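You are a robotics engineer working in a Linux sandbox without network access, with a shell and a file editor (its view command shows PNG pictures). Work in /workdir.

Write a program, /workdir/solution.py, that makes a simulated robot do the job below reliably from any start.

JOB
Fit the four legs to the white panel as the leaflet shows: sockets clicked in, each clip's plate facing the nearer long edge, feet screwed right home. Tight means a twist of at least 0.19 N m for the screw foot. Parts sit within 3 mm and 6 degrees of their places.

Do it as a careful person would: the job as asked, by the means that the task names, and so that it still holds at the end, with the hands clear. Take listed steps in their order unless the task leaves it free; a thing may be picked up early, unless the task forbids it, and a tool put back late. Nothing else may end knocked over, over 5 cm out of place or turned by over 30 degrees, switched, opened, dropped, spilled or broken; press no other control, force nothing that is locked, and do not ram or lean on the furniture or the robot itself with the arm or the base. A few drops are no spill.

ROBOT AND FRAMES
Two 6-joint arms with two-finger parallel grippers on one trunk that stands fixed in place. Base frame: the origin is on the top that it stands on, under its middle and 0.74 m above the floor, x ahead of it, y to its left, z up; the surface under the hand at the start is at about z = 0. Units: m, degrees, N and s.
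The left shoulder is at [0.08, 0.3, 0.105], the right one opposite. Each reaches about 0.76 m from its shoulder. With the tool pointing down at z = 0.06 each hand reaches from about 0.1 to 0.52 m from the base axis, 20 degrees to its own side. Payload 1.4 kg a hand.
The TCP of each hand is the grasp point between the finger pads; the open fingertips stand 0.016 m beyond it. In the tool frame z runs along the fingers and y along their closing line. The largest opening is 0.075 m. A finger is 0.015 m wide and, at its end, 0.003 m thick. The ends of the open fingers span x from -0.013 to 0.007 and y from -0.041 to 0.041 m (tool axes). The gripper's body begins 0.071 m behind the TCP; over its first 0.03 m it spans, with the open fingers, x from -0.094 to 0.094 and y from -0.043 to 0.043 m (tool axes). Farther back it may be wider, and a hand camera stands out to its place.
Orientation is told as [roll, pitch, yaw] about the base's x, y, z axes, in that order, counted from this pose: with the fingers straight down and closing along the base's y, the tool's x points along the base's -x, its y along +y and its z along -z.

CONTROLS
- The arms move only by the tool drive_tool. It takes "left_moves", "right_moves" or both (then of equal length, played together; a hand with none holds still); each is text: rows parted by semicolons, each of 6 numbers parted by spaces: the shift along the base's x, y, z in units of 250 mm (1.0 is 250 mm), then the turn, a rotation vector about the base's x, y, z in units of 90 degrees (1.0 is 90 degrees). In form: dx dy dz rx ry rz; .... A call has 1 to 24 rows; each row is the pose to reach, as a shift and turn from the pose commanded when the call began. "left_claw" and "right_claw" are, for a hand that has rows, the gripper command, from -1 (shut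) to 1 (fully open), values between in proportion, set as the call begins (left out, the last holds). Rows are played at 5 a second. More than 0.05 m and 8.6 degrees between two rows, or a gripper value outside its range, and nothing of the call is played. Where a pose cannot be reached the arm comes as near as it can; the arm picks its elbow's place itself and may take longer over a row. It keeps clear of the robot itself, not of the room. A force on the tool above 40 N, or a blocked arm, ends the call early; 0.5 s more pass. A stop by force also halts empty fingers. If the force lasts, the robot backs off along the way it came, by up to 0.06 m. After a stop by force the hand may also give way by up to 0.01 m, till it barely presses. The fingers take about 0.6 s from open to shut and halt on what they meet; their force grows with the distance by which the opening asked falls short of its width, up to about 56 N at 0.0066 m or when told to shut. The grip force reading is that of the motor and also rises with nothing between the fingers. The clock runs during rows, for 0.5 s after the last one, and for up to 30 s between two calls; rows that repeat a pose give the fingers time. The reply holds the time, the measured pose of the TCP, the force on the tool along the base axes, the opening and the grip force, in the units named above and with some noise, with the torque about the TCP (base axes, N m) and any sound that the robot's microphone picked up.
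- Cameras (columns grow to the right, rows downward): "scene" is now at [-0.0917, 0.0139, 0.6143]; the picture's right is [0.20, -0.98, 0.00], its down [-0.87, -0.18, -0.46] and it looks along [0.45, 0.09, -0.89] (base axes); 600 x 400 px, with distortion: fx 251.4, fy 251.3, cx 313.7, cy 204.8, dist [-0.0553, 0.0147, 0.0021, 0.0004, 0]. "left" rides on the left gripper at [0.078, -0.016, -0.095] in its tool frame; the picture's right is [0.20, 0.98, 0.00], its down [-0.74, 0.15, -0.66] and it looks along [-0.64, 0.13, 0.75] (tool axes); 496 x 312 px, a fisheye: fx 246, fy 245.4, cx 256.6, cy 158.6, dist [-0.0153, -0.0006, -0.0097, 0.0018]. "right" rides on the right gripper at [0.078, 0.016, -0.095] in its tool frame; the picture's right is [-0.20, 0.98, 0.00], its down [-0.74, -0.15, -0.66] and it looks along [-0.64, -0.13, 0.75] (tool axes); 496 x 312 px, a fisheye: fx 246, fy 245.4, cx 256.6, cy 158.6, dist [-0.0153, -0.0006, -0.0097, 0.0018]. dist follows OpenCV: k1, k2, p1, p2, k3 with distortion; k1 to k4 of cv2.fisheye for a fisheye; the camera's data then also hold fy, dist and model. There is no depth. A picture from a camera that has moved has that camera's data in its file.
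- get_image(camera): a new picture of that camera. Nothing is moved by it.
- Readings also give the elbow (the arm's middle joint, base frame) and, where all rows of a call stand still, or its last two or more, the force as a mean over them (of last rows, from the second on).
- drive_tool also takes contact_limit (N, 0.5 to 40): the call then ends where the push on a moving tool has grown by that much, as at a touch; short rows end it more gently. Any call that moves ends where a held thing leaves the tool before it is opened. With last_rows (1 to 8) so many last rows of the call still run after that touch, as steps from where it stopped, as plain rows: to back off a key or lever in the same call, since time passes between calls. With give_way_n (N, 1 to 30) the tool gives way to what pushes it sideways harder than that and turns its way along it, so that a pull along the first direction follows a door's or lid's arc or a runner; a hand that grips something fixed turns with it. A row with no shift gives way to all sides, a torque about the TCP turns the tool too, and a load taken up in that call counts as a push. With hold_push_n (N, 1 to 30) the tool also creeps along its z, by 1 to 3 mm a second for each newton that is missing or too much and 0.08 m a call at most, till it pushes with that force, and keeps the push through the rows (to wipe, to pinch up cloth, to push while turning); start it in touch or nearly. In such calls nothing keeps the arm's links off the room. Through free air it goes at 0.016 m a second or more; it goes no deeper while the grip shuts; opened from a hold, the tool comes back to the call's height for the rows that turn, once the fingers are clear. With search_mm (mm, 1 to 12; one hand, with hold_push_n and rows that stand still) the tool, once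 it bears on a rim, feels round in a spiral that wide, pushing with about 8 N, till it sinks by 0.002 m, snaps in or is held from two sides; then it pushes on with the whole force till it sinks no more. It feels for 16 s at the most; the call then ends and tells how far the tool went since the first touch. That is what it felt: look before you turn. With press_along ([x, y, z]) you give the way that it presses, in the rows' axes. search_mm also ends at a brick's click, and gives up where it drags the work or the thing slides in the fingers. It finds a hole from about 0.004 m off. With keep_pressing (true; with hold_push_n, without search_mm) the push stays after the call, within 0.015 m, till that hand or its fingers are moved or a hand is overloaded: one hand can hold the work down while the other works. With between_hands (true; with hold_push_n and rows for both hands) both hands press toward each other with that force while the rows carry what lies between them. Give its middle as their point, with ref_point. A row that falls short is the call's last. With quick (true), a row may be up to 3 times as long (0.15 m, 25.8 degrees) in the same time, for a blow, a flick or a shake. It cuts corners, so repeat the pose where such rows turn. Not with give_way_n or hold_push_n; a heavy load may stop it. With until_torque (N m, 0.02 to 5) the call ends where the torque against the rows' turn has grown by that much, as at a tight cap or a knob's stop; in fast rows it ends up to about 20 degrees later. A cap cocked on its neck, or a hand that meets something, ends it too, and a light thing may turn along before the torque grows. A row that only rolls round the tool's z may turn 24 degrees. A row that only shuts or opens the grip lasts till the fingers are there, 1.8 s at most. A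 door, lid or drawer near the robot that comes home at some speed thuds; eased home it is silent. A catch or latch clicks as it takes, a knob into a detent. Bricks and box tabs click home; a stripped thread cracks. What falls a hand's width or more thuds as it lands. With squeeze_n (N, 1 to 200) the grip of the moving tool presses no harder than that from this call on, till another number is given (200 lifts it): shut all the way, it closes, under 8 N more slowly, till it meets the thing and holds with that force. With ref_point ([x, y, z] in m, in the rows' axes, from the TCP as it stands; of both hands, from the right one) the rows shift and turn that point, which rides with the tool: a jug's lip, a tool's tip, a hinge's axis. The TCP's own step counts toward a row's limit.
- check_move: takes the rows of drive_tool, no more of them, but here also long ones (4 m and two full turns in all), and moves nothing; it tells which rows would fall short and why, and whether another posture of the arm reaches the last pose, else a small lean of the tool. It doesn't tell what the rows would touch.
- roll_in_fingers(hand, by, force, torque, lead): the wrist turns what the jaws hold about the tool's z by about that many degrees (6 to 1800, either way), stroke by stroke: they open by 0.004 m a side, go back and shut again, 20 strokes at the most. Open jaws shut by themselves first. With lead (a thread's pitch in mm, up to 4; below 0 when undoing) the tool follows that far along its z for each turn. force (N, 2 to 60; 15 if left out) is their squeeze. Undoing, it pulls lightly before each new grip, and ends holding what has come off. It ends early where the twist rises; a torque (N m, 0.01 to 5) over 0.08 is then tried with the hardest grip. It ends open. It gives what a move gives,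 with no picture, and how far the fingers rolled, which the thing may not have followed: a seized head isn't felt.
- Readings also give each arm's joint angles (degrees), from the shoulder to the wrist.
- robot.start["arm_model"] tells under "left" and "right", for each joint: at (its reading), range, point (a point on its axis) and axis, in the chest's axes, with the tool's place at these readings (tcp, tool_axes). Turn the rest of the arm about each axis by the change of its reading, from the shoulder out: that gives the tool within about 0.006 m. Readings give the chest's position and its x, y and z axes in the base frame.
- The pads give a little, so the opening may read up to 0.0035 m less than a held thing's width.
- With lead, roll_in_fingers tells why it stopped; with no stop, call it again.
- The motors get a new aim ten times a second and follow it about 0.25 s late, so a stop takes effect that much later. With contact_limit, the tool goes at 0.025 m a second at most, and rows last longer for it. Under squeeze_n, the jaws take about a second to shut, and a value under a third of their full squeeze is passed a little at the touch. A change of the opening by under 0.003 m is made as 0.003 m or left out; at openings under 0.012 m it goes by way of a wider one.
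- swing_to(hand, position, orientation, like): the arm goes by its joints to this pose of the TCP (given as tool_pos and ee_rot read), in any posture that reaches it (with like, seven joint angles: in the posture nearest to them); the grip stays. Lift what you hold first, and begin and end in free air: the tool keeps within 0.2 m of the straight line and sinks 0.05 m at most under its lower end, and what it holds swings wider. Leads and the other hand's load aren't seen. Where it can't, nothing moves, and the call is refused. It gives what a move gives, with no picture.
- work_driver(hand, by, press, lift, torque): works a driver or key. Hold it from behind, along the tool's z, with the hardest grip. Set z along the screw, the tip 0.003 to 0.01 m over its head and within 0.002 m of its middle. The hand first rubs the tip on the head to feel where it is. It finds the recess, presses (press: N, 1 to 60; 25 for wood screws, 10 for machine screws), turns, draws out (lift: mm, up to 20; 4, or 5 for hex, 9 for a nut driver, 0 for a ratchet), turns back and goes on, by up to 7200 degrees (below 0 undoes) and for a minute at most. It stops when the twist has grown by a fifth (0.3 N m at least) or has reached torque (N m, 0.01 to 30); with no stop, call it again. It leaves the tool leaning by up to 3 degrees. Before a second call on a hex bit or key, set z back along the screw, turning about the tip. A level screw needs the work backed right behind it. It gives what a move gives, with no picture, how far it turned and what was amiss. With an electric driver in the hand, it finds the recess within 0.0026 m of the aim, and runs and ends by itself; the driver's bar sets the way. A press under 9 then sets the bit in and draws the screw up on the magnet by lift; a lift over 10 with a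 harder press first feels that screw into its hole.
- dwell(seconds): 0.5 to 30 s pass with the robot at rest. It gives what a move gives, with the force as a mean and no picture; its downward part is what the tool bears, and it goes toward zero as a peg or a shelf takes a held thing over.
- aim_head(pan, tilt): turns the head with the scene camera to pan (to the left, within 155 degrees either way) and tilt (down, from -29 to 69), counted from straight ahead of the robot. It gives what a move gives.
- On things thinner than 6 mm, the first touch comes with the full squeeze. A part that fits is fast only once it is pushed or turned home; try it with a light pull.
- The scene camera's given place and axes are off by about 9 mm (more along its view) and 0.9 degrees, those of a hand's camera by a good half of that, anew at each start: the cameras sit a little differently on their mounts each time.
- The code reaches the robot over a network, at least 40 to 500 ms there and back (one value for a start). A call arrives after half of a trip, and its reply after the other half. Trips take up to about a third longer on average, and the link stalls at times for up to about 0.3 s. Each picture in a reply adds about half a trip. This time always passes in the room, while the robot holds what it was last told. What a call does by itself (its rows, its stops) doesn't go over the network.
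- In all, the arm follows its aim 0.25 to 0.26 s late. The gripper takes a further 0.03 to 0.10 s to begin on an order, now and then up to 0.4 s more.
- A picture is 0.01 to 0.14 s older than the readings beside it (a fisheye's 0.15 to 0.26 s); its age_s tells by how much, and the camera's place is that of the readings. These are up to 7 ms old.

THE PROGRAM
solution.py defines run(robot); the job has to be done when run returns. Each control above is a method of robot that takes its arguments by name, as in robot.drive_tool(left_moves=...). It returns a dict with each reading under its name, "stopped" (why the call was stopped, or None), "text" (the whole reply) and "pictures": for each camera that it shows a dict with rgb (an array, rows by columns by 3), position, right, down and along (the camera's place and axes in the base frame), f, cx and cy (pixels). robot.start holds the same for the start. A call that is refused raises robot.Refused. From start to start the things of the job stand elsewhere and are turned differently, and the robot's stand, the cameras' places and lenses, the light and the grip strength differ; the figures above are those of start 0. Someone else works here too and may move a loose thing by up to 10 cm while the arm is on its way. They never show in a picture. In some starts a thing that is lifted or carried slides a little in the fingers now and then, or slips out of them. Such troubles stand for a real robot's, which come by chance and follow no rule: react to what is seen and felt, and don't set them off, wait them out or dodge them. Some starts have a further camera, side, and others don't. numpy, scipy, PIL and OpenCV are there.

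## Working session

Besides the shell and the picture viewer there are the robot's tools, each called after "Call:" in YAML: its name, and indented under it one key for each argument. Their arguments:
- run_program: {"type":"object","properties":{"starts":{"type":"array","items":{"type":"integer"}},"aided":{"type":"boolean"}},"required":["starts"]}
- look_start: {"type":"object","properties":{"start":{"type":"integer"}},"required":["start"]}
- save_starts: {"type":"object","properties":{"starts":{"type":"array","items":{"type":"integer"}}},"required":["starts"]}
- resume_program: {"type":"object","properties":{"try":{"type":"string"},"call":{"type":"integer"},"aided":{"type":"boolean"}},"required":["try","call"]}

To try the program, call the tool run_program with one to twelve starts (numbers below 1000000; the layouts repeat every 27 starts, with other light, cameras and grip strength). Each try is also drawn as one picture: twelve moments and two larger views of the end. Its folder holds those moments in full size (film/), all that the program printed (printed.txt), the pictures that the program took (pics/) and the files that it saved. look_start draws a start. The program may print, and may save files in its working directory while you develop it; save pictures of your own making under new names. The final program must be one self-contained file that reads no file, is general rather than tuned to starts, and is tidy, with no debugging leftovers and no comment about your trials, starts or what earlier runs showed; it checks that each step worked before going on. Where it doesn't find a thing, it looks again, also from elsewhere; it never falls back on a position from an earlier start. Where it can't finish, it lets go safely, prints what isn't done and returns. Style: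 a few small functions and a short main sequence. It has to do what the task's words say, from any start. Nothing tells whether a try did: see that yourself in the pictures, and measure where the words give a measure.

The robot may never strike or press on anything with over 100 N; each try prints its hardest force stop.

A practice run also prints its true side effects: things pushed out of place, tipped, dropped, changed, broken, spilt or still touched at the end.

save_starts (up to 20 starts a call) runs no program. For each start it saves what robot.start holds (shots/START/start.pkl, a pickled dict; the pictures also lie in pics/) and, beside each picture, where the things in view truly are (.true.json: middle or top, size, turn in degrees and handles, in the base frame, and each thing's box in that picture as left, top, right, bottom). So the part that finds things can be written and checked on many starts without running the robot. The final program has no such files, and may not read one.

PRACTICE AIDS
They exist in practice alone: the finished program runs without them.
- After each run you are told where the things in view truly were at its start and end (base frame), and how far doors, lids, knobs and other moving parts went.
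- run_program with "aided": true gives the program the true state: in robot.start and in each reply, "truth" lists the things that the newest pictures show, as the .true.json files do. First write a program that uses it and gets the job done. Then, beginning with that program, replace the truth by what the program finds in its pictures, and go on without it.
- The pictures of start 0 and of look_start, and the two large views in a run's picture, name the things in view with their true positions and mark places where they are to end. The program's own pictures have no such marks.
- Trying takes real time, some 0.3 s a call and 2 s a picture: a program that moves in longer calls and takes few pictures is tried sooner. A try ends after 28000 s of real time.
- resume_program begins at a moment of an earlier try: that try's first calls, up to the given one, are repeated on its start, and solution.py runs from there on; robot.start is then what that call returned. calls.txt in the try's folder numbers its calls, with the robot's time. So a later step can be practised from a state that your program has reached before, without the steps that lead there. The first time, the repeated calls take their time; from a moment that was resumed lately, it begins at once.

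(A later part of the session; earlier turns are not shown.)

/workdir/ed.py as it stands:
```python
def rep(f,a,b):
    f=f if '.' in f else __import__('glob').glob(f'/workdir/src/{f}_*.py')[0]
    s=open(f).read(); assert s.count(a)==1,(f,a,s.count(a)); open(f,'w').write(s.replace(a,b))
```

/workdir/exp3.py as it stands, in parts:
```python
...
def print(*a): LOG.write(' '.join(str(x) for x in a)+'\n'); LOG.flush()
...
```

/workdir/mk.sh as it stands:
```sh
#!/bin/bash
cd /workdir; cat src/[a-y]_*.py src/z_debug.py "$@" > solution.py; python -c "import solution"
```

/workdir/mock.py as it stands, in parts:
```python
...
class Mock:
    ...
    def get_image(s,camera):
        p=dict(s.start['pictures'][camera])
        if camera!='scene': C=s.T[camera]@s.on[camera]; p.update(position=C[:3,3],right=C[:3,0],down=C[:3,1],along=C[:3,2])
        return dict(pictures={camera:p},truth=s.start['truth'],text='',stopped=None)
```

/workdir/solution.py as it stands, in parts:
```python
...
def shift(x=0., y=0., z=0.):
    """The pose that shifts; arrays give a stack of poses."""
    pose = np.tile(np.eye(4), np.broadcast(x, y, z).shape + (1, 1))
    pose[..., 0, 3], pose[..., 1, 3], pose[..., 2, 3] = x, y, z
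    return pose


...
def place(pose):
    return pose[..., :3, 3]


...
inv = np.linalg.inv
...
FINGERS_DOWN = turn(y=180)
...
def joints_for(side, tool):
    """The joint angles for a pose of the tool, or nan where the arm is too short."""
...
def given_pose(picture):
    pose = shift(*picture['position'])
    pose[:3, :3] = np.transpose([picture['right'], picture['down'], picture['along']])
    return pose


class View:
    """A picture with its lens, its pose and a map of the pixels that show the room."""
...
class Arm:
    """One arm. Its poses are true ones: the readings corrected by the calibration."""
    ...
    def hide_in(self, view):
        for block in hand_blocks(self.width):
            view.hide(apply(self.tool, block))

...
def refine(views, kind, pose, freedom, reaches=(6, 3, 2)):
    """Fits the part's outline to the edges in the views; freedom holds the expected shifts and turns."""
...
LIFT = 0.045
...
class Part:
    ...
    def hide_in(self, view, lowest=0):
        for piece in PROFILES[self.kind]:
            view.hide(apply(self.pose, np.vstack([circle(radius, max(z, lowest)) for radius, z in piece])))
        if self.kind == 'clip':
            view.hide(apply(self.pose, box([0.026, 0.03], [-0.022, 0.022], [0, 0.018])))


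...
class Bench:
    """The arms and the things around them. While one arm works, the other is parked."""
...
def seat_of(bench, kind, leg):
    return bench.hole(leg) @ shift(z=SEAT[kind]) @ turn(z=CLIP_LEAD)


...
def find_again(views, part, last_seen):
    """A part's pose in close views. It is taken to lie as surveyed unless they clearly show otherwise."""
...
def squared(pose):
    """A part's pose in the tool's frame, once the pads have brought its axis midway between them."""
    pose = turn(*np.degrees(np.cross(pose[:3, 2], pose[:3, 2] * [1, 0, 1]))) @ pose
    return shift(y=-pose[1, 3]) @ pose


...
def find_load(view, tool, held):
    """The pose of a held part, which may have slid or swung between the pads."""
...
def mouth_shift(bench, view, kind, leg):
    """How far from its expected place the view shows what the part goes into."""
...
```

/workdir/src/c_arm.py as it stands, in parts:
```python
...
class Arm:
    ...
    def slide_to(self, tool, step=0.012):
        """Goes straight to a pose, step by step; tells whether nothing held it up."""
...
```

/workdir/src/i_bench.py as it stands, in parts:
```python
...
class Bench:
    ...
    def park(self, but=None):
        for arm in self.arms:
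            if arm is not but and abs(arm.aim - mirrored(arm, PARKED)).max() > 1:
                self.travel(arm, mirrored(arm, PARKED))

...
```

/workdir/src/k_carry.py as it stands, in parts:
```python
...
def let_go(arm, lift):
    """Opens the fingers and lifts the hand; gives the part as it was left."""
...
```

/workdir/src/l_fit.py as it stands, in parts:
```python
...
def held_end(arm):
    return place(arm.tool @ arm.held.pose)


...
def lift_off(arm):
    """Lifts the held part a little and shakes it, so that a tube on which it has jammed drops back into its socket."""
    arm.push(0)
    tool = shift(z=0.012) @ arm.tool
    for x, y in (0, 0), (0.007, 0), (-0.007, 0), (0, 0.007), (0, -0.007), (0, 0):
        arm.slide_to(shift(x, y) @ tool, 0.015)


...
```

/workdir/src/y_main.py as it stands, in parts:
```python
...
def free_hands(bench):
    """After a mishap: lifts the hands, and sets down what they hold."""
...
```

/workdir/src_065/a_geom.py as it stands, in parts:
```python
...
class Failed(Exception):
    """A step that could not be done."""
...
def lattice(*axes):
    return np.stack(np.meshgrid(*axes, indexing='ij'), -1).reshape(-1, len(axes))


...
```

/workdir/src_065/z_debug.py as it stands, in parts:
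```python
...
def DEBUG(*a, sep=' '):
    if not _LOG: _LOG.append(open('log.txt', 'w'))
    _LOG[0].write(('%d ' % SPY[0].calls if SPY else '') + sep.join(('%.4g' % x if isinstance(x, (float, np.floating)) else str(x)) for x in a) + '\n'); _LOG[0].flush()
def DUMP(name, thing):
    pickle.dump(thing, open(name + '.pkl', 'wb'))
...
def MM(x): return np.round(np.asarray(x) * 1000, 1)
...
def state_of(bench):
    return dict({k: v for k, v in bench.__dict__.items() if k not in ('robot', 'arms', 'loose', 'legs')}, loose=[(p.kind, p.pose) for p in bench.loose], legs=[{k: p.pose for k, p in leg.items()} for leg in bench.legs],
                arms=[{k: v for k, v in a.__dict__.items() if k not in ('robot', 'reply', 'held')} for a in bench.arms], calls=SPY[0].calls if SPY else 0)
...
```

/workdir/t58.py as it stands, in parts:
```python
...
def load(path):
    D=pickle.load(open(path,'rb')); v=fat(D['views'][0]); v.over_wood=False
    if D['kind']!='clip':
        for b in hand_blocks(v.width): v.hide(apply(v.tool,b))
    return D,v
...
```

View /workdir/v/440.png

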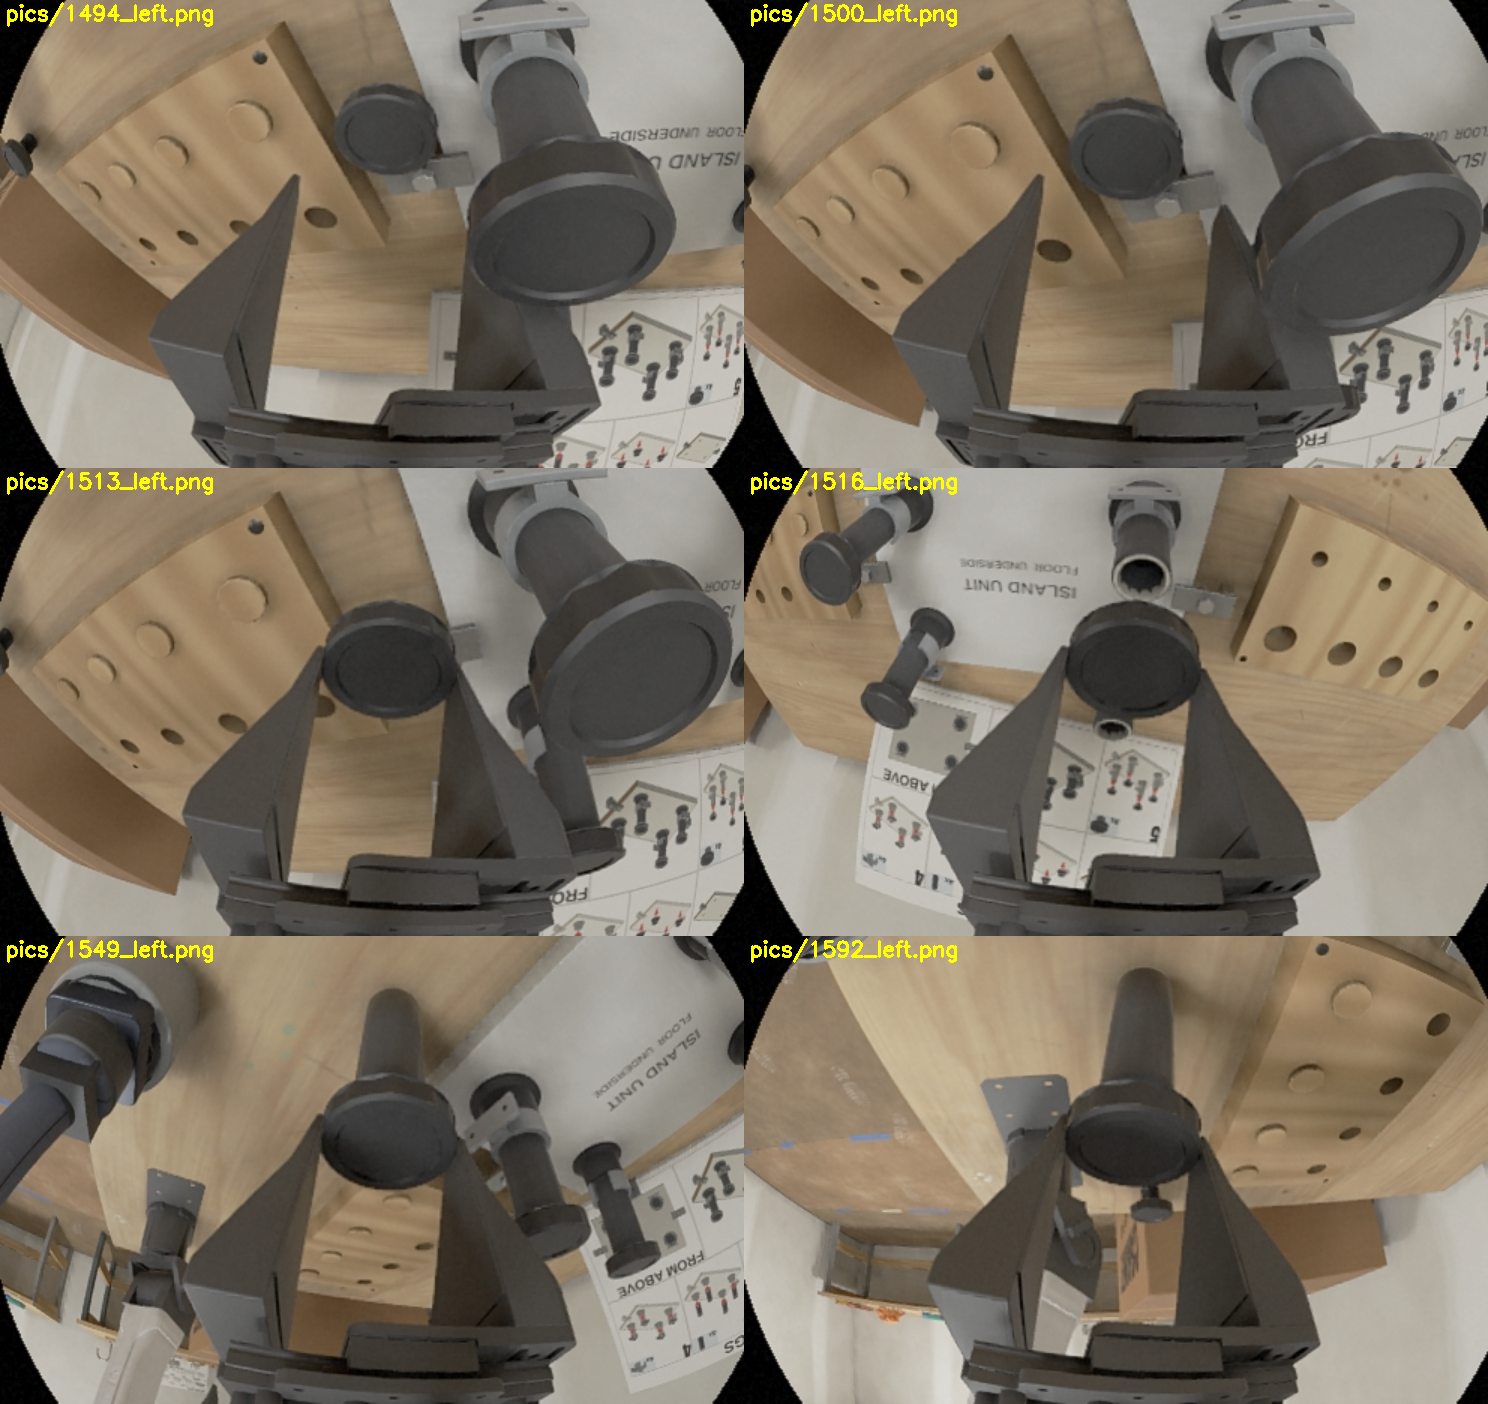

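```bash
cd /workdir; cat > t107.py <<'EOF'
import glob, re, sys, numpy as np
for kind in 'tube', 'clip', 'foot':
    rows = []
    for f in sorted(sum([glob.glob('runs/%s_start*/log.txt' % r) for r in sys.argv[1:]], [])):
        k = None; last = {}
        for l in open(f):
            w = l.split()
            if len(w) > 2 and w[1] == 'move': k = w[2]; last = {}
            if len(w) > 1: last[w[1]] = l.strip()
            if len(w) > 1 and w[1] == 'seated' and k == kind:
                n = [float(x) for x in re.findall(r'-?\d+\.?\d*', l.split('seated')[1])]
                rows.append((n[2], n[5], f[5:17], w[0], last.get('binds', ''), last.get('load', '')[-150:], last.get('mouth', '')))
    rows.sort(); z = np.array([r[0] for r in rows])
    print(kind, len(rows), np.percentile(z, [0, 5, 25, 50, 75, 95, 100]).round(1), 'binds', sum(bool(r[4]) for r in rows))
    for r in rows[-5:]: print('   ', *r)
EOF
python t107.py 055 059 062
```

```text
tube 143 [-0.9 -0.2  0.6  1.3  1.7  2.3  4.6] binds 0
    2.4 8.6 055_start363 556  542   load [ 0.4 -0.1 -0.2] [ 0.   0.2 -0. ] 30.4 [0.268 0.349 0.124] tilt 1 | ok off [ 6 -2  3] tilt 3 yaw -4 542   mouth 0.6169 [0.2 0.9 1.1]
    2.4 10.0 059_start415 557  542   load [0.4 0.6 1.8] [-0.3  0.7  0. ] 30 [0.211 0.2   0.124] tilt 1 | ok off [-5 -3  3] tilt 1 yaw 42 542   mouth 0.7266 [ 0.3 -0.5  0.7]
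    2.4 11.3 055_start358 511  494   load [ 0.4 -0.1 -1. ] [ 0.1 -0.3 -0. ] 30.8 [0.252 0.151 0.126] tilt 1 | ok off [-14  -3   2] tilt 1 yaw 90 494   mouth 0.6082 [-0.  -0.3 -0.2]
    2.7 8.7 062_start425 401  385   load [ 0.6 -0.3 -1.5] [-0.1 -0.3  0. ] 30 [0.269 0.056 0.126] tilt 0 | ok off [1 3 4] tilt 2 yaw -66 385   mouth 0.6316 [ 1.4 -1.1  0.4]
    4.6 4.2 055_start375 391  378   load [1.6 0.7 1.2] [-0.4  1.3  0.2] 29.9 [0.396 0.203 0.128] tilt 1 | ok off [-8  0  2] tilt 1 yaw 92 378   mouth 0.6694 [0.9 0.4 0.7]
clip 141 [-1.4 -0.9 -0.3  0.1  0.7 38.5 64.6] binds 29
    39.0 0.2 055_start363 816 815   binds [ 0.6  0.1 38.8] [-0.6  0.3  6. ] 794   load [-0.1 -0.1  0.2] [ 0.3 -0.   0. ] 40.2 [0.414 0.145 0.162] tilt 1 yaw 5.4 | ok off [ 6 -3 -1] tilt 1 yaw 7 794   mouth 0.5874 [ 2.6 -0.5 -0. ]
    39.5 -0.8 062_start420 641 640   binds [-0.2  0.1 39.1] [-1.4 -1.   8.6] 612   load [ 0.7  0.  -0.6] [-0.1  1.1  0.1] 39.8 [0.205 0.098 0.162] tilt 1 yaw -173.3 | ok off [-2  2  0] tilt 1 yaw -174 612   mouth 0.6516 [ 0.8  0.  -0.5]
    39.6 -0.4 055_start377 1083 1082   binds [ 0.4 -0.2 38.7] [-1.5  2.   7.2] 1040   load [ 0.2  0.1 -0.3] [-0.1  0.7  0. ] 39.5 [0.402 0.042 0.163] tilt 1 yaw 5.7 | ok off [-10  -8  -1] tilt 1 yaw 7 1040   mouth 0.66 [ 1.2 -0.1 -1. ]
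    63.0 -0.5 059_start411 1094 1093   binds [ 1.  -0.3 62.8] [-0.5 -0.6  5.1] 1075   load [ 0.5 -0.  -0.5] [ 0.1  0.8 -0. ] 40.1 [0.252 0.256 0.164] tilt 1 yaw -171.9 | ok off [-6  7  0] tilt 2 yaw -174 1075   mouth 0.6208 [-0.4  0.5  0. ]
    64.6 0.5 055_start358 910 909   binds [-0.1 -0.  64.2] [-0.3 -0.3  9.2] 894   load [ 0.6 -0.1 -0.6] [-0.1  0.8 -0.6] 40.3 [0.252 0.345 0.163] tilt 1 yaw -172.7 | ok off [-9 -4  0] tilt 1 yaw -172 894   mouth 0.5872 [1.1 0.3 0.2]
foot 135 [-3.5 -0.4 -0.   0.4  0.9  1.5  2.2] binds 0
    1.7 5.8 059_start416 973  956   load [ 0.1  0.  -0.2] [-0.2  0.2  0.1] 48.8 [0.26  0.048 0.175] tilt 1 | ok off [-4 -1  2] tilt 2 yaw 143 956   mouth 0.5257 [ 1.  -0.3 -0.3]
    1.8 8.0 055_start377 1832  1817   load [-0.3  0.1  0.2] [-0.2 -0.1  0. ] 50 [0.263 0.245 0.172] tilt 0 | ok off [-4 -6  1] tilt 1 yaw 105 1817   mouth 0.4209 [ 2.   0.1 -0.5]
    1.9 2.9 055_start363 869  853   load [-0.2  0.   0.2] [-0.3  0.   0.1] 48.8 [0.414 0.343 0.174] tilt 0 | ok off [ 7 -4  2] tilt 1 yaw 84 853   mouth 0.1657 [ 0.6  1.4 -2.3]
    2.0 6.2 059_start413 1461  1446   load [ 0.3 -0.  -0.3] [-0.3  0.3  0. ] 50.2 [0.271 0.256 0.174] tilt 1 | ok off [2 4 3] tilt 1 yaw -68 1446   mouth 0.2419 [-2.5 -0.3 -2.5]
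    2.2 3.5 062_start428 965  950   load [ 0.7  0.  -0.7] [-0.4  0.7  0.2] 50.2 [0.262 0.055 0.17 ] tilt 1 | ok off [2 8 2] tilt 1 yaw 38 950   mouth 0.5681 [ 2.1 -1.7  0.6]
```

```bash
cd /workdir; cat > x33.py <<'EOF'

def CHECK(bench): DEBUG('CHECKPOINT'); DUMP('state_%d' % SPY[0].calls, state_of(bench))
_LEG = LEG
def LEG(hand, snap=False): return _LEG(hand, False)
whole = run
def run(robot):
    if robot.start['t'] < 100: return whole(robot)
    r = robot.start
    print(r['t'], r['left_tool_pos'], r['left_ee_rot'], r['left_wrist_force'], r['left_grip_width'])
    for cam in 'left', 'scene':
        for t in robot.get_image(camera=cam)['truth']:
            if abs(t['centre'][0] - 0.265) < 0.03 and abs(t['centre'][1] - 0.25) < 0.03: print(cam, t['name'], t['centre'], t['tilt'], t['yaw'])
EOF
./mk.sh x33.py
```

```text
(no output)
```

Call:
resume_program:
  try: "065_start440"
  call: 1459
  aided: true

```text
start 440: the program ran to its end; ended at 2191 s after 2 calls; force stops 0; side effects: legs foot0 is still touched; picture: runs/066_start440/film.png
truly, at the start (base frame, m): leg tube middle [0.361, 0.748, 0.048], turned 137.0 degrees; plinth clip middle [0.259, -0.095, 0.035], turned -90.0 degrees; leg tube middle [0.531, 0.551, 0.048], turned 33.0 degrees; plinth clip middle [0.259, -0.17, 0.035], turned -90.0 degrees; leg tube middle [0.539, 0.398, 0.048], turned -154.0 degrees; plinth clip middle [0.259, -0.245, 0.035], turned -90.0 degrees; leg tube middle [0.523, 0.631, 0.048], turned -78.0 degrees; plinth clip middle [0.252, -0.321, 0.04], turned 90.0 degrees; leg socket middle [0.206, 0.381, 0.022], turned 178.0 degrees; screw foot middle [0.292, -0.022, 0.019], turned -95.0 degrees; leg socket middle [0.164, 0.533, 0.02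], turned -28.0 degrees; screw foot middle [0.117, 0.036, 0.019], turned 131.0 degrees; leg socket middle [0.191, 0.618, 0.02], turned 0.0 degrees; screw foot middle [0.176, -0.41, 0.019], turned 91.0 degrees; leg socket middle [0.261, 0.689, 0.02], turned -15.0 degrees; screw foot middle [0.174, -0.183, 0.019], turned 13.0 degrees
truly, at the end (base frame, m): leg tube middle [0.405, 0.05, 0.07], turned 85.0 degrees; plinth clip middle [0.259, 0.249, 0.055], turned -82.0 degrees; leg tube middle [0.404, 0.25, 0.071], turned -7.0 degrees; plinth clip middle [0.259, 0.05, 0.055], turned -90.0 degrees; leg tube middle [0.265, 0.05, 0.07], turned -164.0 degrees; plinth clip middle [0.41, 0.252, 0.055], turned 97.0 degrees; leg tube middle [0.265, 0.25, 0.071], turned -115.0 degrees; plinth clip middle [0.412, 0.05, 0.055], turned 89.0 degrees; leg socket middle [0.405, 0.05, 0.026], turned -151.0 degrees; screw foot middle [0.264, 0.251, 0.124], turned -68.0 degrees; leg socket middle [0.265, 0.25, 0.026], turned -100.0 degrees; screw foot middle [0.265, 0.05, 0.114], turned -159.0 degrees; leg socket middle [0.405, 0.25, 0.026], turned -178.0 degrees; screw foot middle [0.176, -0.41, 0.019], turned 91.0 degrees; leg socket middle [0.265, 0.05, 0.026], turned -125.0 degrees; screw foot middle [0.405, 0.05, 0.114], turned 91.0 degrees
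2189.7 [0.2637, 0.2511, 0.1528] [-1.3, -8.5, 0.1] [1.4, -0.6, 5.0] 0.05
left plinth clip [0.259, 0.249, 0.055] 0 -82.0
left leg tube [0.265, 0.25, 0.071] 1 -115.0
left screw foot [0.264, 0.251, 0.124] 1 -68.0
left leg socket [0.265, 0.25, 0.026] 0 -100.0
scene plinth clip [0.259, 0.249, 0.055] 0 -82.0
scene leg tube [0.265, 0.25, 0.071] 1 -115.0
scene screw foot [0.264, 0.251, 0.124] 1 -68.0
scene leg socket [0.265, 0.25, 0.026] 0 -100.0
```

Call:
run_program:
  starts: [440]
  aided: true

```text
start 440: the program ran to its end; ended at 2917 s after 1831 calls; force stops 0; side effects: none; picture: runs/067_start440/film.png
truly, at the start (base frame, m): leg tube middle [0.361, 0.748, 0.048], turned 137.0 degrees; plinth clip middle [0.259, -0.095, 0.035], turned -90.0 degrees; leg tube middle [0.531, 0.551, 0.048], turned 33.0 degrees; plinth clip middle [0.259, -0.17, 0.035], turned -90.0 degrees; leg tube middle [0.539, 0.398, 0.048], turned -154.0 degrees; plinth clip middle [0.259, -0.245, 0.035], turned -90.0 degrees; leg tube middle [0.523, 0.631, 0.048], turned -78.0 degrees; plinth clip middle [0.252, -0.321, 0.04], turned 90.0 degrees; leg socket middle [0.206, 0.381, 0.022], turned 178.0 degrees; screw foot middle [0.292, -0.022, 0.019], turned -95.0 degrees; leg socket middle [0.164, 0.533, 0.02], turned -28.0 degrees; screw foot middle [0.117, 0.036, 0.019], turned 131.0 degrees; leg socket middle [0.191, 0.618, 0.02], turned 0.0 degrees; screw foot middle [0.176, -0.41, 0.019], turned 91.0 degrees; leg socket middle [0.261, 0.689, 0.02], turned -15.0 degrees; screw foot middle [0.174, -0.183, 0.019], turned 13.0 degrees
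truly, at the end (base frame, m): leg tube middle [0.405, 0.05, 0.07], turned 79.0 degrees; plinth clip middle [0.259, 0.25, 0.055], turned -90.0 degrees; leg tube middle [0.405, 0.25, 0.07], turned 20.0 degrees; plinth clip middle [0.258, 0.05, 0.055], turned -89.0 degrees; leg tube middle [0.265, 0.05, 0.071], turned -180.0 degrees; plinth clip middle [0.412, 0.25, 0.055], turned 88.0 degrees; leg tube middle [0.264, 0.25, 0.07], turned -75.0 degrees; plinth clip middle [0.412, 0.05, 0.055], turned 91.0 degrees; leg socket middle [0.405, 0.05, 0.026], turned 36.0 degrees; screw foot middle [0.264, 0.25, 0.114], turned -24.0 degrees; leg socket middle [0.265, 0.25, 0.026], turned -98.0 degrees; screw foot middle [0.265, 0.05, 0.114], turned -174.0 degrees; leg socket middle [0.265, 0.05, 0.026], turned 135.0 degrees; screw foot middle [0.405, 0.25, 0.114], turned -11.0 degrees; leg socket middle [0.405, 0.25, 0.026], turned -169.0 degrees; screw foot middle [0.405, 0.05, 0.114], turned 94.0 degrees
Looking again, as a socket is no longer where it was.
All four legs are fitted.
```

```bash
cd /workdir; ./mk.sh; grep -n 'move foot' -A16 runs/067_start440/log.txt | grep -v stroke | cut -c1-190 | grep -A16 'move foot.*0.29' | head -24; ls runs/067_start440/state_* | tr '\n' ' '; cat > t108.py <<'EOF'
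import json, os, sys; sys.path.insert(0, '/workdir'); os.chdir('/tmp')
from solution import *
import solution, glob
from PIL import Image
solution.DEBUG = lambda *a, **k: print(*a)
st = pickle.load(open(sorted(glob.glob('/workdir/runs/067_start440/state_*.pkl'), key=lambda f: int(f.split('_')[-1][:-4]))[-1], 'rb'))
arm = Arm.__new__(Arm); arm.__dict__.update(st['arms'][0])
def view(n, width):
    f = '/workdir/runs/065_start440/pics/%d_left' % n
    pic = json.load(open(f + '.json')); pic['rgb'] = np.array(Image.open(f + '.png').convert('RGB'))
    arm.joints = joints_for('left', given_pose(pic) @ inv(arm.given_mount)); arm.play = np.zeros(6); arm.width = width
    v = View(pic, arm.tool @ arm.mount); arm.hide_in(v); v.tool = arm.tool
    return v
legs = [{k: Part(k, p) for k, p in leg.items()} for leg in st['legs']]
part = Part('foot', shift(0.292, -0.022, 0)); surveyed = copy.copy(part); views = []
for n in 1494, 1497, 1500:
    views.append(view(n, 0.069))
    for leg in legs:
        for o in leg.values(): o.hide_in(views[-1])
    part.pose = find_again(views, surveyed, part.middle); print(MM(place(part.pose)))
nominal = None
for n in 1513, 1516:
    v = view(n, 0.05); v.mingled = ['foot']
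    if nominal is None:
        held = Part('foot', squared(inv(shift(z=-LIFT) @ v.tool) @ part.pose)); nominal = held.pose
    for dz in -0.006, -0.003, 0, 0.003, 0.006:
        p, s = refine([v], 'foot', v.tool @ held.pose @ shift(z=dz), [0.002] * 3 + [2, 2, 0], (2, 2, 1.5)); print('   from', dz, MM(place(inv(nominal) @ inv(v.tool) @ p)), round(s, 2))
    pose = find_load(v, v.tool, held); held.pose = inv(v.tool) @ pose; print(n, MM(place(inv(nominal) @ held.pose)), MM(place(held.pose)))
Part('foot', pose).hide_in(v)
class B: panel = st['panel']; hole = Bench.hole
b = B(); b.legs = [{k: p for k, p in leg.items() if k != 'foot'} for leg in legs]
mouth_shift(b, v, 'foot', 3)
arm.joints = joints_for('left', shift(0.2637, 0.2511, 0.1528) @ np.r_[np.c_[Rotation.from_euler('xyz', [-1.3, -8.5, 0.1], degrees=True).as_matrix(), [0, 0, 0]], [[0, 0, 0, 1]]] @ FINGERS_DOWN)
print('end at seat', MM(place(arm.tool @ held.pose)), MM(place(arm.tool @ nominal)), MM(place(seat_of(b, 'foot', 3))))
EOF
python t108.py
```

```text
449:1406 move foot leg 3 risk 3.175 left [ 0.2968 -0.0182  0.0216] direct
450-1407   grasp lean 10 risk 3.175 [-53.  30.  83.  58.  -3. -25.]
451-1410   look 0.7289 [ 0.295 -0.017  0.022] tilt 2 | ok off [3 5 3] tilt 0 yaw -95
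452-1410   grasp lean 15 risk 3.122 [-54.  25.  90.  51.  -2. -16.]
453-1413   look 0.6394 [ 0.295 -0.017  0.021] tilt 1 | ok off [3 5 2] tilt 0 yaw -95
454-1413   grasp lean 15 risk 2.915 [-53.  25.  91.  50.  -2. -16.]
455-1416   look 0.6499 [ 0.295 -0.017  0.022] tilt 1 | ok off [3 5 3] tilt 0 yaw -95
456-1416   grasp lean 15 risk 2.641 [-54.  25.  90.  51.  -2. -16.]
457-1426   shut [ 0.1 -0.3 -0.7] [-0.5 -0.6 -0.2] 50
458-1431   fits 0.6547 0.6665
459-1431   load [0.  0.4 0.6] [-0.4 -0.2  0.1] 50 [ 0.295 -0.017  0.067] tilt 1 | ok off [3 5 2] tilt 0 yaw -95
460-1431   carry risk 0.9647 [-13. -14.  99.  81.  -0.  -3.]
461-1434   fits 0.7001 0.7036
462-1434   load [-0.   0.1 -0.2] [-0.6 -0.2  0.2] 50 [0.267 0.253 0.172] tilt 1 | ok off [0 5 2] tilt 1 yaw -68
463-1434   under [0.266 0.255 0.072] tilt 0 | ok off [1 5 1] tilt 0 yaw -119
464-1434   mouth 0.4841 [ 0.1 -0.2  1.4]
465-1445    hop [ 0.  -0.3] True [-0.5  0.1 -9. ] [ 0.7 -0.5  0.5]
--
511:1660 move foot leg 1 risk 0.2971 left [0.1298 0.0601 0.0203] direct
512-1662   grasp lean 25 risk 0.2971 [-73. -16. 137.  35.   3.   3.]
513-1665   look 0.8881 [0.13  0.061 0.022] tilt 1 | ok off [2 4 3] tilt 0 yaw -110
514-1665   grasp lean 25 risk 0.3811 [-72. -15. 136.  36.   4.   4.]
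515-1668   look 0.9077 [0.13  0.061 0.022] tilt 1 | ok off [2 4 2] tilt 0 yaw -110
516-1668   grasp lean 25 risk 0.3344 [-72. -16. 136.  36.   4.   4.]
runs/067_start440/state_1059.pkl runs/067_start440/state_1109.pkl runs/067_start440/state_1235.pkl runs/067_start440/state_1284.pkl runs/067_start440/state_1406.pkl runs/067_start440/state_1457.pkl runs/067_start440/state_157.pkl runs/067_start440/state_1622.pkl runs/067_start440/state_1709.pkl runs/067_start440/state_1830.pkl runs/067_start440/state_205.pkl runs/067_start440/state_300.pkl runs/067_start440/state_350.pkl runs/067_start440/state_395.pkl runs/067_start440/state_477.pkl runs/067_start440/state_533.pkl runs/067_start440/state_588.pkl runs/067_start440/state_640.pkl runs/067_start440/state_692.pkl runs/067_start440/state_747.pkl runs/067_start440/state_805.pkl runs/067_start440/state_958.pkl   look 0.5903429202734233 [ 0.294 -0.017  0.022] tilt 2
[292.9 -17.1   3.4]
  look 0.6028633504229244 [ 0.294 -0.018  0.022] tilt 2
[293.6 -17.3   2.6]
  look 0.5908409397438252 [ 0.294 -0.017  0.022] tilt 2
[293.  -17.    3.2]
   from -0.006 [ 1.5 -0.5 -7.1] 0.25
   from -0.003 [ 0.1  0.1 -0.3] 0.45
   from 0 [ 1.7 -0.1 -1. ] 0.74
   from 0.003 [-0.4 -1.   1.9] 0.42
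   from 0.006 [-0.  -0.5  5.7] 0.11
  fits 0.7437837021944662 0.7437837021944662
1513 [ 1.7 -0.1 -1. ] [ 5.8  0.7 44.2]
   from -0.006 [ 3.6 -0.7 -6. ] 0.37
   from -0.003 [ 2.1  0.4 -5.5] 0.43
   from 0 [ 1.7  0.  -0.8] 0.7
   from 0.003 [-1.5  0.   3.7] 0.44
   from 0.006 [-0.7  0.2  6. ] 0.18
  fits 0.7046965378895591 0.7141840311190152
1516 [ 1.7  0.  -0.8] [ 5.9  0.8 44. ]
  under [0.266 0.255 0.069] tilt 2
  mouth 0.2941955981802037 [ 1.7  1.3 -1.6]
end at seat [265.  255.2 107.1] [263.5 254.5 108. ] [266.1 254.7 104.5]
```

```bash
cd /workdir; grep -l -i 'slipped\|leaves\|left the tool\|thud' runs/0[3-6]*/log.txt | grep -v 064_ | grep -v 063_; grep -h -i 'slipped\|leaves\|left the\|thud' $(ls runs/0[3-6]*/log.txt | grep -v '06[34]_') | cut -c1-200 | sort | uniq -c | sort -k2 -n | tail -30; echo; grep -h FAILED runs/0{48,55,59,62}_*/log.txt | cut -d' ' -f2- | sort | uniq -c | sort -rn
```

```text
runs/044_start302/log.txt
runs/048_start347/log.txt
runs/059_start412/log.txt
      1 426 !! drive_tool stopped in row 1 (left hand): the held thing left the tool; the commanded pose is now the measured one
      1 429 FAILED a tube slipped from the fingers
      1 527 !! drive_tool stopped in row 7 (left hand): the held thing left the tool; the commanded pose is now the measured one
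      1 1256 !! drive_tool  heard: thud

     16 FAILED no foot can be got to its place
     13 FAILED the fingers missed a foot
     10 FAILED no tube can be got to its place
      6 FAILED the hand was stopped while it turned a foot
      6 FAILED no clip can be got to its place
      5 FAILED the fingers met something at a socket
      4 FAILED a foot does not go into its place
      3 FAILED the left arm was stopped on its way
      3 FAILED no socket can be got to its place
      3 FAILED a socket is no longer where it was
      3 FAILED a foot has not stayed in its place
      3 FAILED a foot does not come tight
      3 FAILED a clip is no longer where it was
      2 FAILED a foot cannot be grasped
      2 FAILED a clip sticks on the way to its place
      1 FAILED the fingers missed a clip
      1 FAILED the fingers met something at a clip
      1 FAILED a socket does not go into its place
      1 FAILED a foot is no longer where it was
```

```bash
cd /workdir; grep -B8 -A22 'held thing left' runs/044_start302/log.txt | cut -c1-170 | head -40; echo ......; grep -B9 -A18 'held thing left' runs/059_start412/log.txt | cut -c1-170 | head -50; echo .....;  grep -B4 -A4 thud runs/048_start347/log.txt | cut -c1-170
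```

```text
409   grasp lean 20 risk 0.1334 [ 90. -17. 126.  49.  -1.   3.]
412   look 0.8113 [0.053 0.538 0.048] tilt 1 | ok off [-7  1  0] tilt 0 yaw 78
412   grasp lean 20 risk 0.154 [ 91. -17. 126.  49.  -1.   3.]
415   look 0.8286 [0.052 0.538 0.048] tilt 1 | ok off [-8  1  0] tilt 0 yaw 78
415   grasp lean 20 risk 0.1671 [ 91. -17. 126.  49.  -1.   3.]
418   look 0.8068 [0.052 0.538 0.048] tilt 1 | ok off [-8  1  0] tilt 0 yaw 78
418   grasp lean 20 risk 0.1571 [ 91. -17. 126.  49.  -1.   3.]
423   shut [-0.5  0.7 -0.5] [-0.3  0.8 -1.4] 30.1
426 !! drive_tool stopped in row 1 (left hand): the held thing left the tool; the commanded pose is now the measured one
429 FAILED a tube slipped from the fingers
520 site foot 0.9317 {'foot': 0.93, 'socket': 0.42} [ 0.232 -0.494  0.026] tilt 0 | ok off [8 0 7] tilt 0 yaw -84
520 site foot 0.9091 {'foot': 0.91} [ 0.424 -0.089  0.021] tilt 1 | ok off [3 1 2] tilt 0 yaw -72
520 site foot 0.8786 {'foot': 0.88, 'socket': 0.44} [ 0.149 -0.005  0.022] tilt 1 | ok off [2 0 3] tilt 0 yaw 135
520 site clip 0.866 {'clip': 0.87} [ 0.256 -0.145  0.035] tilt 1 yaw -173.1 | ok off [2 0 0] tilt 0 yaw -173
520 site clip 0.8625 {'clip': 0.86} [ 0.213 -0.294  0.037] tilt 1 yaw -179.0 | ok off [4 1 2] tilt 0 yaw -180
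520 site clip 0.8319 {'clip': 0.83} [ 0.214 -0.369  0.038] tilt 1 yaw -179.1 | ok off [5 1 3] tilt 0 yaw -180
520 site clip 0.8253 {'clip': 0.83} [ 0.21  -0.216  0.035] tilt 0 yaw -175.0 | ok off [2 0 0] tilt 0 yaw -176
520 site tube 0.7556 {'tube': 0.76} [0.063 0.539 0.046] tilt 0 | ok off [-6  0 -2] tilt 0 yaw 75
520 site foot 0.7062 {'foot': 0.71, 'socket': 0.42} [ 0.342 -0.438  0.026] tilt 3 | ok off [8 1 7] tilt 0 yaw 38
520 site tube 0.6905 {'tube': 0.69} [-0.022  0.362  0.044] tilt 0 | ok off [-4 -3 -4] tilt 0 yaw 134
520 site tube 0.5569 {'tube': 0.56} [0.353 0.619 0.046] tilt 1 | ok off [-9  6 -2] tilt 0 yaw 151
520 survey
   foot [ 0.232 -0.494  0.026] tilt 0 | ok off [8 0 7] tilt 0 yaw -84
   foot [ 0.424 -0.089  0.021] tilt 1 | ok off [3 1 2] tilt 0 yaw -72
   foot [ 0.149 -0.005  0.022] tilt 1 | ok off [2 0 3] tilt 0 yaw 135
   clip [ 0.256 -0.145  0.035] tilt 1 yaw -173.1 | ok off [2 0 0] tilt 0 yaw -173
   clip [ 0.213 -0.294  0.037] tilt 1 yaw -179.0 | ok off [4 1 2] tilt 0 yaw -180
   clip [ 0.214 -0.369  0.038] tilt 1 yaw -179.1 | ok off [5 1 3] tilt 0 yaw -180
   clip [ 0.21  -0.216  0.035] tilt 0 yaw -175.0 | ok off [2 0 0] tilt 0 yaw -176
   tube [0.063 0.539 0.046] tilt 0 | ok off [-6  0 -2] tilt 0 yaw 75
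   foot [ 0.342 -0.438  0.026] tilt 3 | ok off [8 1 7] tilt 0 yaw 38
......
510   grasp lean 15 risk 0.6082 [ 73. -33. 134.  62.  -8. -25.]
513   look 0.8342 [0.101 0.447 0.05 ] tilt 1 | ok off [-11   3   2] tilt 0 yaw 41
513   grasp lean 15 risk 0.6196 [ 73. -33. 134.  62.  -8. -25.]
516   look 0.8199 [0.101 0.447 0.05 ] tilt 1 | ok off [-12   3   2] tilt 0 yaw 41
516   grasp lean 15 risk 0.6715 [ 73. -33. 134.  62.  -8. -25.]
521   shut [-0.1 -0.3 -0.6] [-0.1 -0.3 -0.7] 31
526   fits 0.6576 0.6629
526   load [ 0.  -0.8 -1.3] [ 0.6 -0.5 -0.2] 31 [0.1   0.445 0.096] tilt 1 | ok off [-10   2   4] tilt 0 yaw 41
526   carry risk 0.2091 [ 14. -17. 108.  73.  -1.  -1.]
527 !! drive_tool stopped in row 7 (left hand): the held thing left the tool; the commanded pose is now the measured one
528 FAILED the left arm was stopped on its way
619 site foot 0.9085 {'foot': 0.91, 'socket': 0.42} [ 0.429 -0.288  0.022] tilt 0 | ok off [-11  -4   3] tilt 0 yaw 31
619 site foot 0.8975 {'foot': 0.9, 'socket': 0.43} [0.102 0.068 0.022] tilt 1 | ok off [-13   0   3] tilt 0 yaw 149
619 site clip 0.8795 {'clip': 0.88} [ 0.256 -0.014  0.038] tilt 8 yaw -5.5 | ok off [-13   0   0] tilt 9 yaw -5
619 site foot 0.8136 {'foot': 0.81, 'socket': 0.37} [0.435 0.067 0.02 ] tilt 2 | ok off [-13  -1   1] tilt 0 yaw -31
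619 site clip 0.7617 {'clip': 0.76, 'foot': 0.36, 'socket': 0.32} [ 0.235 -0.185  0.037] tilt 2 yaw -178.5 | ok off [-14   1   2] tilt 0 yaw -178
619 site foot 0.7472 {'foot': 0.75, 'socket': 0.41} [ 0.402 -0.126  0.021] tilt 6 | ok off [-10  -2   1] tilt 7 yaw 54
619 site clip 0.7207 {'clip': 0.72, 'foot': 0.4} [ 0.325 -0.231  0.037] tilt 2 yaw -82.9 | ok off [-11  -3   2] tilt 0 yaw -83
619 site tube 0.4515 {'tube': 0.45, 'foot': 0.33} [0.138 0.377 0.016] tilt 90 | ok off [-14  -7   0] tilt 90 yaw -21
619 survey
   foot [ 0.429 -0.288  0.022] tilt 0 | ok off [-11  -4   3] tilt 0 yaw 31
   foot [0.102 0.068 0.022] tilt 1 | ok off [-13   0   3] tilt 0 yaw 149
   clip [ 0.256 -0.014  0.038] tilt 8 yaw -5.5 | ok off [-13   0   0] tilt 9 yaw -5
   foot [0.435 0.067 0.02 ] tilt 2 | ok off [-13  -1   1] tilt 0 yaw -31
   clip [ 0.235 -0.185  0.037] tilt 2 yaw -178.5 | ok off [-14   1   2] tilt 0 yaw -178
   foot [ 0.402 -0.126  0.021] tilt 6 | ok off [-10  -2   1] tilt 7 yaw 54
   clip [ 0.325 -0.231  0.037] tilt 2 yaw -82.9 | ok off [-11  -3   2] tilt 0 yaw -83
   tube [0.138 0.377 0.016] tilt 90 | ok off [-14  -7   0] tilt 90 yaw -21
.....
1227    stroke 0.07183 [-0.4 -0.4 15.8] [-2.5 -1.  -2.8]
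1234    stroke 0.08482 [-1.1  0.3 16.5] [-1.9 -0.4 -3.5]
1253    tighten 0.25 42 0.1352 [0.06 0.09 0.13 0.13 0.18 0.16 0.14 0.12 0.09 0.18 0.12] [-2.6  0.2  6.2] [ 2.2  1.9 -2.4] c -5/4 f 136/8 s -33/2 t -25/8 z 0.115 rel 161
1254    pressed [ 8.7 -0.7  0.9]
1256 !! drive_tool  heard: thud
1260 FAILED the fingers missed a foot
1267 !! drive_tool  left hand out of reach, approached as far as the arm can: row 11 (row 11: joint 4 at its end (1 is at the shoulder); short by 0.011 m and 7.0 degrees)
1268 FAILED the left arm was stopped on its way
1355 site foot 0.8719 {'foot': 0.87, 'socket': 0.41} [ 0.254 -0.395  0.025] tilt 1 | ok off [20  7  6] tilt 0 yaw 141
```

```bash
cd /workdir; cat > t109.py <<'EOF'
import glob, re, sys, numpy as np
nums = lambda s: [float(x) for x in re.findall(r'-?\d+\.?\d*', s)]
for kind in 'socket', 'tube', 'clip', 'foot':
    rows = []; M = []
    for f in sorted(sum([glob.glob('runs/%s_start*/log.txt' % r) for r in sys.argv[1:]], [])):
        k = None; short = 0; m = None
        for l in open(f):
            w = l.split()
            if len(w) < 2: continue
            if w[1] == 'move': k = w[2]; short = 0; hops = 0
            if k != kind: continue
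            if w[1] == 'seated': short = nums(l.split('seated')[1])[2]
            if w[1] == 'mouth': m = nums(l.split('mouth')[1]); M.append(m + [0, 0])
            if w[1] == 'hop': M[-1][4] += 1; M[-1][5] = 'True' in l; hops += 1
            if w[1] == 'fitted': n = nums(l.split('fitted')[1]); rows.append((n[0], n[3], short, hops, f[5:17], w[0]))
    M = np.array(M)
    print(kind, 'mouth scores', np.percentile(M[:, 0], [0, 2, 10, 50, 90]).round(2))
    for lo, hi in (0, .25), (.25, .35), (.35, .45), (.45, .6), (.6, 1):
        s = (M[:, 0] >= lo) & (M[:, 0] < hi)
        if s.any(): print('   ', lo, hi, s.sum(), 'first hop ok %.2f' % ((M[s, 4] == 1) & (M[s, 5] > 0)).mean(), 'ok %.2f' % M[s, 5].mean(), 'z %.1f +- %.1f' % (M[s, 3].mean(), M[s, 3].std()), 'xy %.1f' % np.hypot(M[s, 1], M[s, 2]).mean())
    if rows:
        rows.sort(); print('   fitted', len(rows), np.percentile([r[0] for r in rows], [0, 2, 10, 50]).round(2), rows[:5]); print('   hops', np.bincount([r[3] for r in rows]))
EOF
python t109.py 055 059 062 067
```

```text
socket mouth scores [0.33 0.36 0.41 0.62 0.82]
    0.25 0.35 3 first hop ok 1.00 ok 1.00 z 0.0 +- 0.5 xy 1.2
    0.35 0.45 26 first hop ok 0.77 ok 0.96 z -0.0 +- 0.9 xy 0.8
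    0.45 0.6 43 first hop ok 0.70 ok 0.70 z 0.2 +- 0.6 xy 1.2
    0.6 1 91 first hop ok 0.95 ok 0.99 z -0.1 +- 0.6 xy 1.1
   fitted 148 [0.73 0.74 0.76 0.78] [(0.7301, 1.9, 0, 5, '062_start426', '438'), (0.7331, 3.2, 0, 4, '059_start414', '417'), (0.7415, 1.5, 0, 1, '055_start376', '315'), (0.7431, 0.8, 0, 1, '055_start377', '210'), (0.7448, 0.8, 0, 1, '062_start426', '254')]
   hops [  0 136   4   1   2   2   1   0   1   0   0   0   0   1]
tube mouth scores [0.   0.   0.37 0.62 0.7 ]
    0 0.25 7 first hop ok 0.57 ok 1.00 z 0.3 +- 0.4 xy 0.6
    0.25 0.35 6 first hop ok 1.00 ok 1.00 z 1.1 +- 0.3 xy 1.4
    0.35 0.45 12 first hop ok 1.00 ok 1.00 z 0.5 +- 0.5 xy 1.1
    0.45 0.6 35 first hop ok 0.91 ok 1.00 z 0.5 +- 0.7 xy 1.6
    0.6 1 87 first hop ok 0.93 ok 1.00 z 0.4 +- 0.5 xy 1.2
   fitted 147 [0.32 0.53 0.58 0.64] [(0.3158, -4.6, 1.5, 1, '055_start372', '688'), (0.503, 0.5, 1.6, 1, '055_start375', '548'), (0.5208, -0.8, 1.3, 1, '059_start413', '457'), (0.5277, 1.4, 0.6, 2, '062_start418', '591'), (0.5292, 0.7, 1.4, 1, '067_start440', '533')]
   hops [  0 135  10   1   1]
clip mouth scores [0.   0.15 0.57 0.63 0.69]
    0 0.25 5 first hop ok 0.80 ok 0.80 z 0.5 +- 0.9 xy 1.5
    0.35 0.45 1 first hop ok 0.00 ok 1.00 z -0.8 +- 0.0 xy 0.8
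    0.45 0.6 44 first hop ok 0.59 ok 0.84 z 0.2 +- 0.5 xy 1.3
    0.6 1 120 first hop ok 0.65 ok 0.86 z 0.4 +- 0.6 xy 1.5
foot mouth scores [0.   0.09 0.14 0.52 0.62]
    0 0.25 37 first hop ok 0.14 ok 0.14 z -1.1 +- 0.9 xy 1.5
    0.25 0.35 5 first hop ok 0.80 ok 0.80 z 0.6 +- 1.0 xy 0.7
    0.35 0.45 24 first hop ok 1.00 ok 1.00 z 0.9 +- 0.7 xy 1.4
    0.45 0.6 80 first hop ok 1.00 ok 1.00 z 0.5 +- 0.6 xy 1.0
    0.6 1 26 first hop ok 0.96 ok 1.00 z 0.5 +- 0.6 xy 1.4
   fitted 139 [0.15 0.37 0.59 0.74] [(0.1522, 1.6, -3.5, 1, '059_start408', '1872'), (0.1723, 2.0, 0.5, 1, '055_start372', '1825'), (0.1728, -0.1, -2.5, 1, '059_start411', '1920'), (0.4371, 1.1, -0.1, 1, '062_start423', '1567'), (0.4668, 1.3, -0.3, 1, '059_start416', '1380')]
   hops [  0 138   1]
```

```bash
cd /workdir; cat > e4.py <<'EOF'
from ed import rep
rep('l', """            if went:
                return shift""", """            inside = landed[2] < seen[2] - 0.006
            if went or inside and kind == 'foot':  # once its thread has caught, a foot would draw the tube out
                return shift""")
rep('l', """            if landed[2] < seen[2] - 0.006:
                break""", """            if inside:
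                break""")
rep('l', """    if short > 0.005 and kind != 'clip':  # a clip that is let go slides down the rest of its tube
        lift_off(arm)
        raise Failed('a %s sticks on the way to its place' % kind)
""", """    if short > 0.006 and kind == 'tube':  # a clip slides down the rest of the way, and a foot is screwed down
        lift_off(arm)
        raise Failed('a tube sticks in its socket')
""")
rep('l', "shift(*lattice(*[[-0.004, 0, 0.004]] * 2).T)", "shift(*lattice(*[[-0.004, 0, 0.004]] * 2, [short]).T)")
rep('y', """    with contextlib.suppress(Failed, bench.robot.Refused):
        free_hands(bench)
        bench.park()
""", """    with contextlib.suppress(Failed, bench.robot.Refused):
        free_hands(bench)
    with contextlib.suppress(Failed, bench.robot.Refused):
        for arm in bench.arms:
            if arm.held:  # there was no good place for it, so it is lowered onto what lies beneath
                arm.slide_to(shift(z=-held_end(arm)[2]) @ arm.tool, 0.005)
                let_go(arm, LIFT)
        bench.park()
""")
EOF
python e4.py; python final.py /tmp/check.py; ./mk.sh; cat sm.sh; cat t69.py | head -30
```

```text
1676 lines; longer than 120: []
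#!/bin/bash
# compact summary of a run
for d in runs/$1_start*; do echo "== ${d#*start}: $(awk '/ move /{printf "%s%s%s", (n?":"n" ":" "), substr($3,1,1), ($5=="None"?">":$5); n=0} / hop /{n++} /screw risk/{printf "%s S", (n?":"n:""); n=0} /FAILED/{$2=""; printf " [%s]", $0} /!!/&&!/heard/{printf " !%s", $1} /!!.*pop/{printf " POP%s", $1} /!!.*thud/{printf " THUD%s", $1} /!!.*crack/{printf " CRACK%s", $1}' $d/log.txt | cut -c1-900)"; done
import glob,re,sys
for d in sorted(glob.glob(f'runs/{sys.argv[1]}_start*')):
    out=d.split('start')[1]
    for l in open(d+'/log.txt'):
        w=l.split()
        if 'screw risk' in l: out+=' || %s w%s:'%(w[4][0],w[8])
        if ' tighten ' in l:
            m=re.search(r' s \S+/(\d+) t .* rel (\d+)',l)
            if out[-1]==':': out+=' [%s]'%l.split('tighten')[1][:4].strip(' l')
            out+=' %d'%round(100*float(l.split(']')[1].split()[0]))+('r%s/%s'%(m[2],m[1]) if m else '')
        if len(w)>3 and w[1]=='clip' and l[0]!=' ':
            out+=' c%d'%round(float(w[3])); m=re.search(r' s \S+/(\d+) t .* rel (\d+)',l)
            if m and int(m[1])>1: out+='(TILT%s)'%m[1]
            last=m
        if 'CHECKPOINT' in l and out[-1]!='.' and 'c' in out: out+=' r%s.'%last[2] if last else '.'
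    print(out)
```

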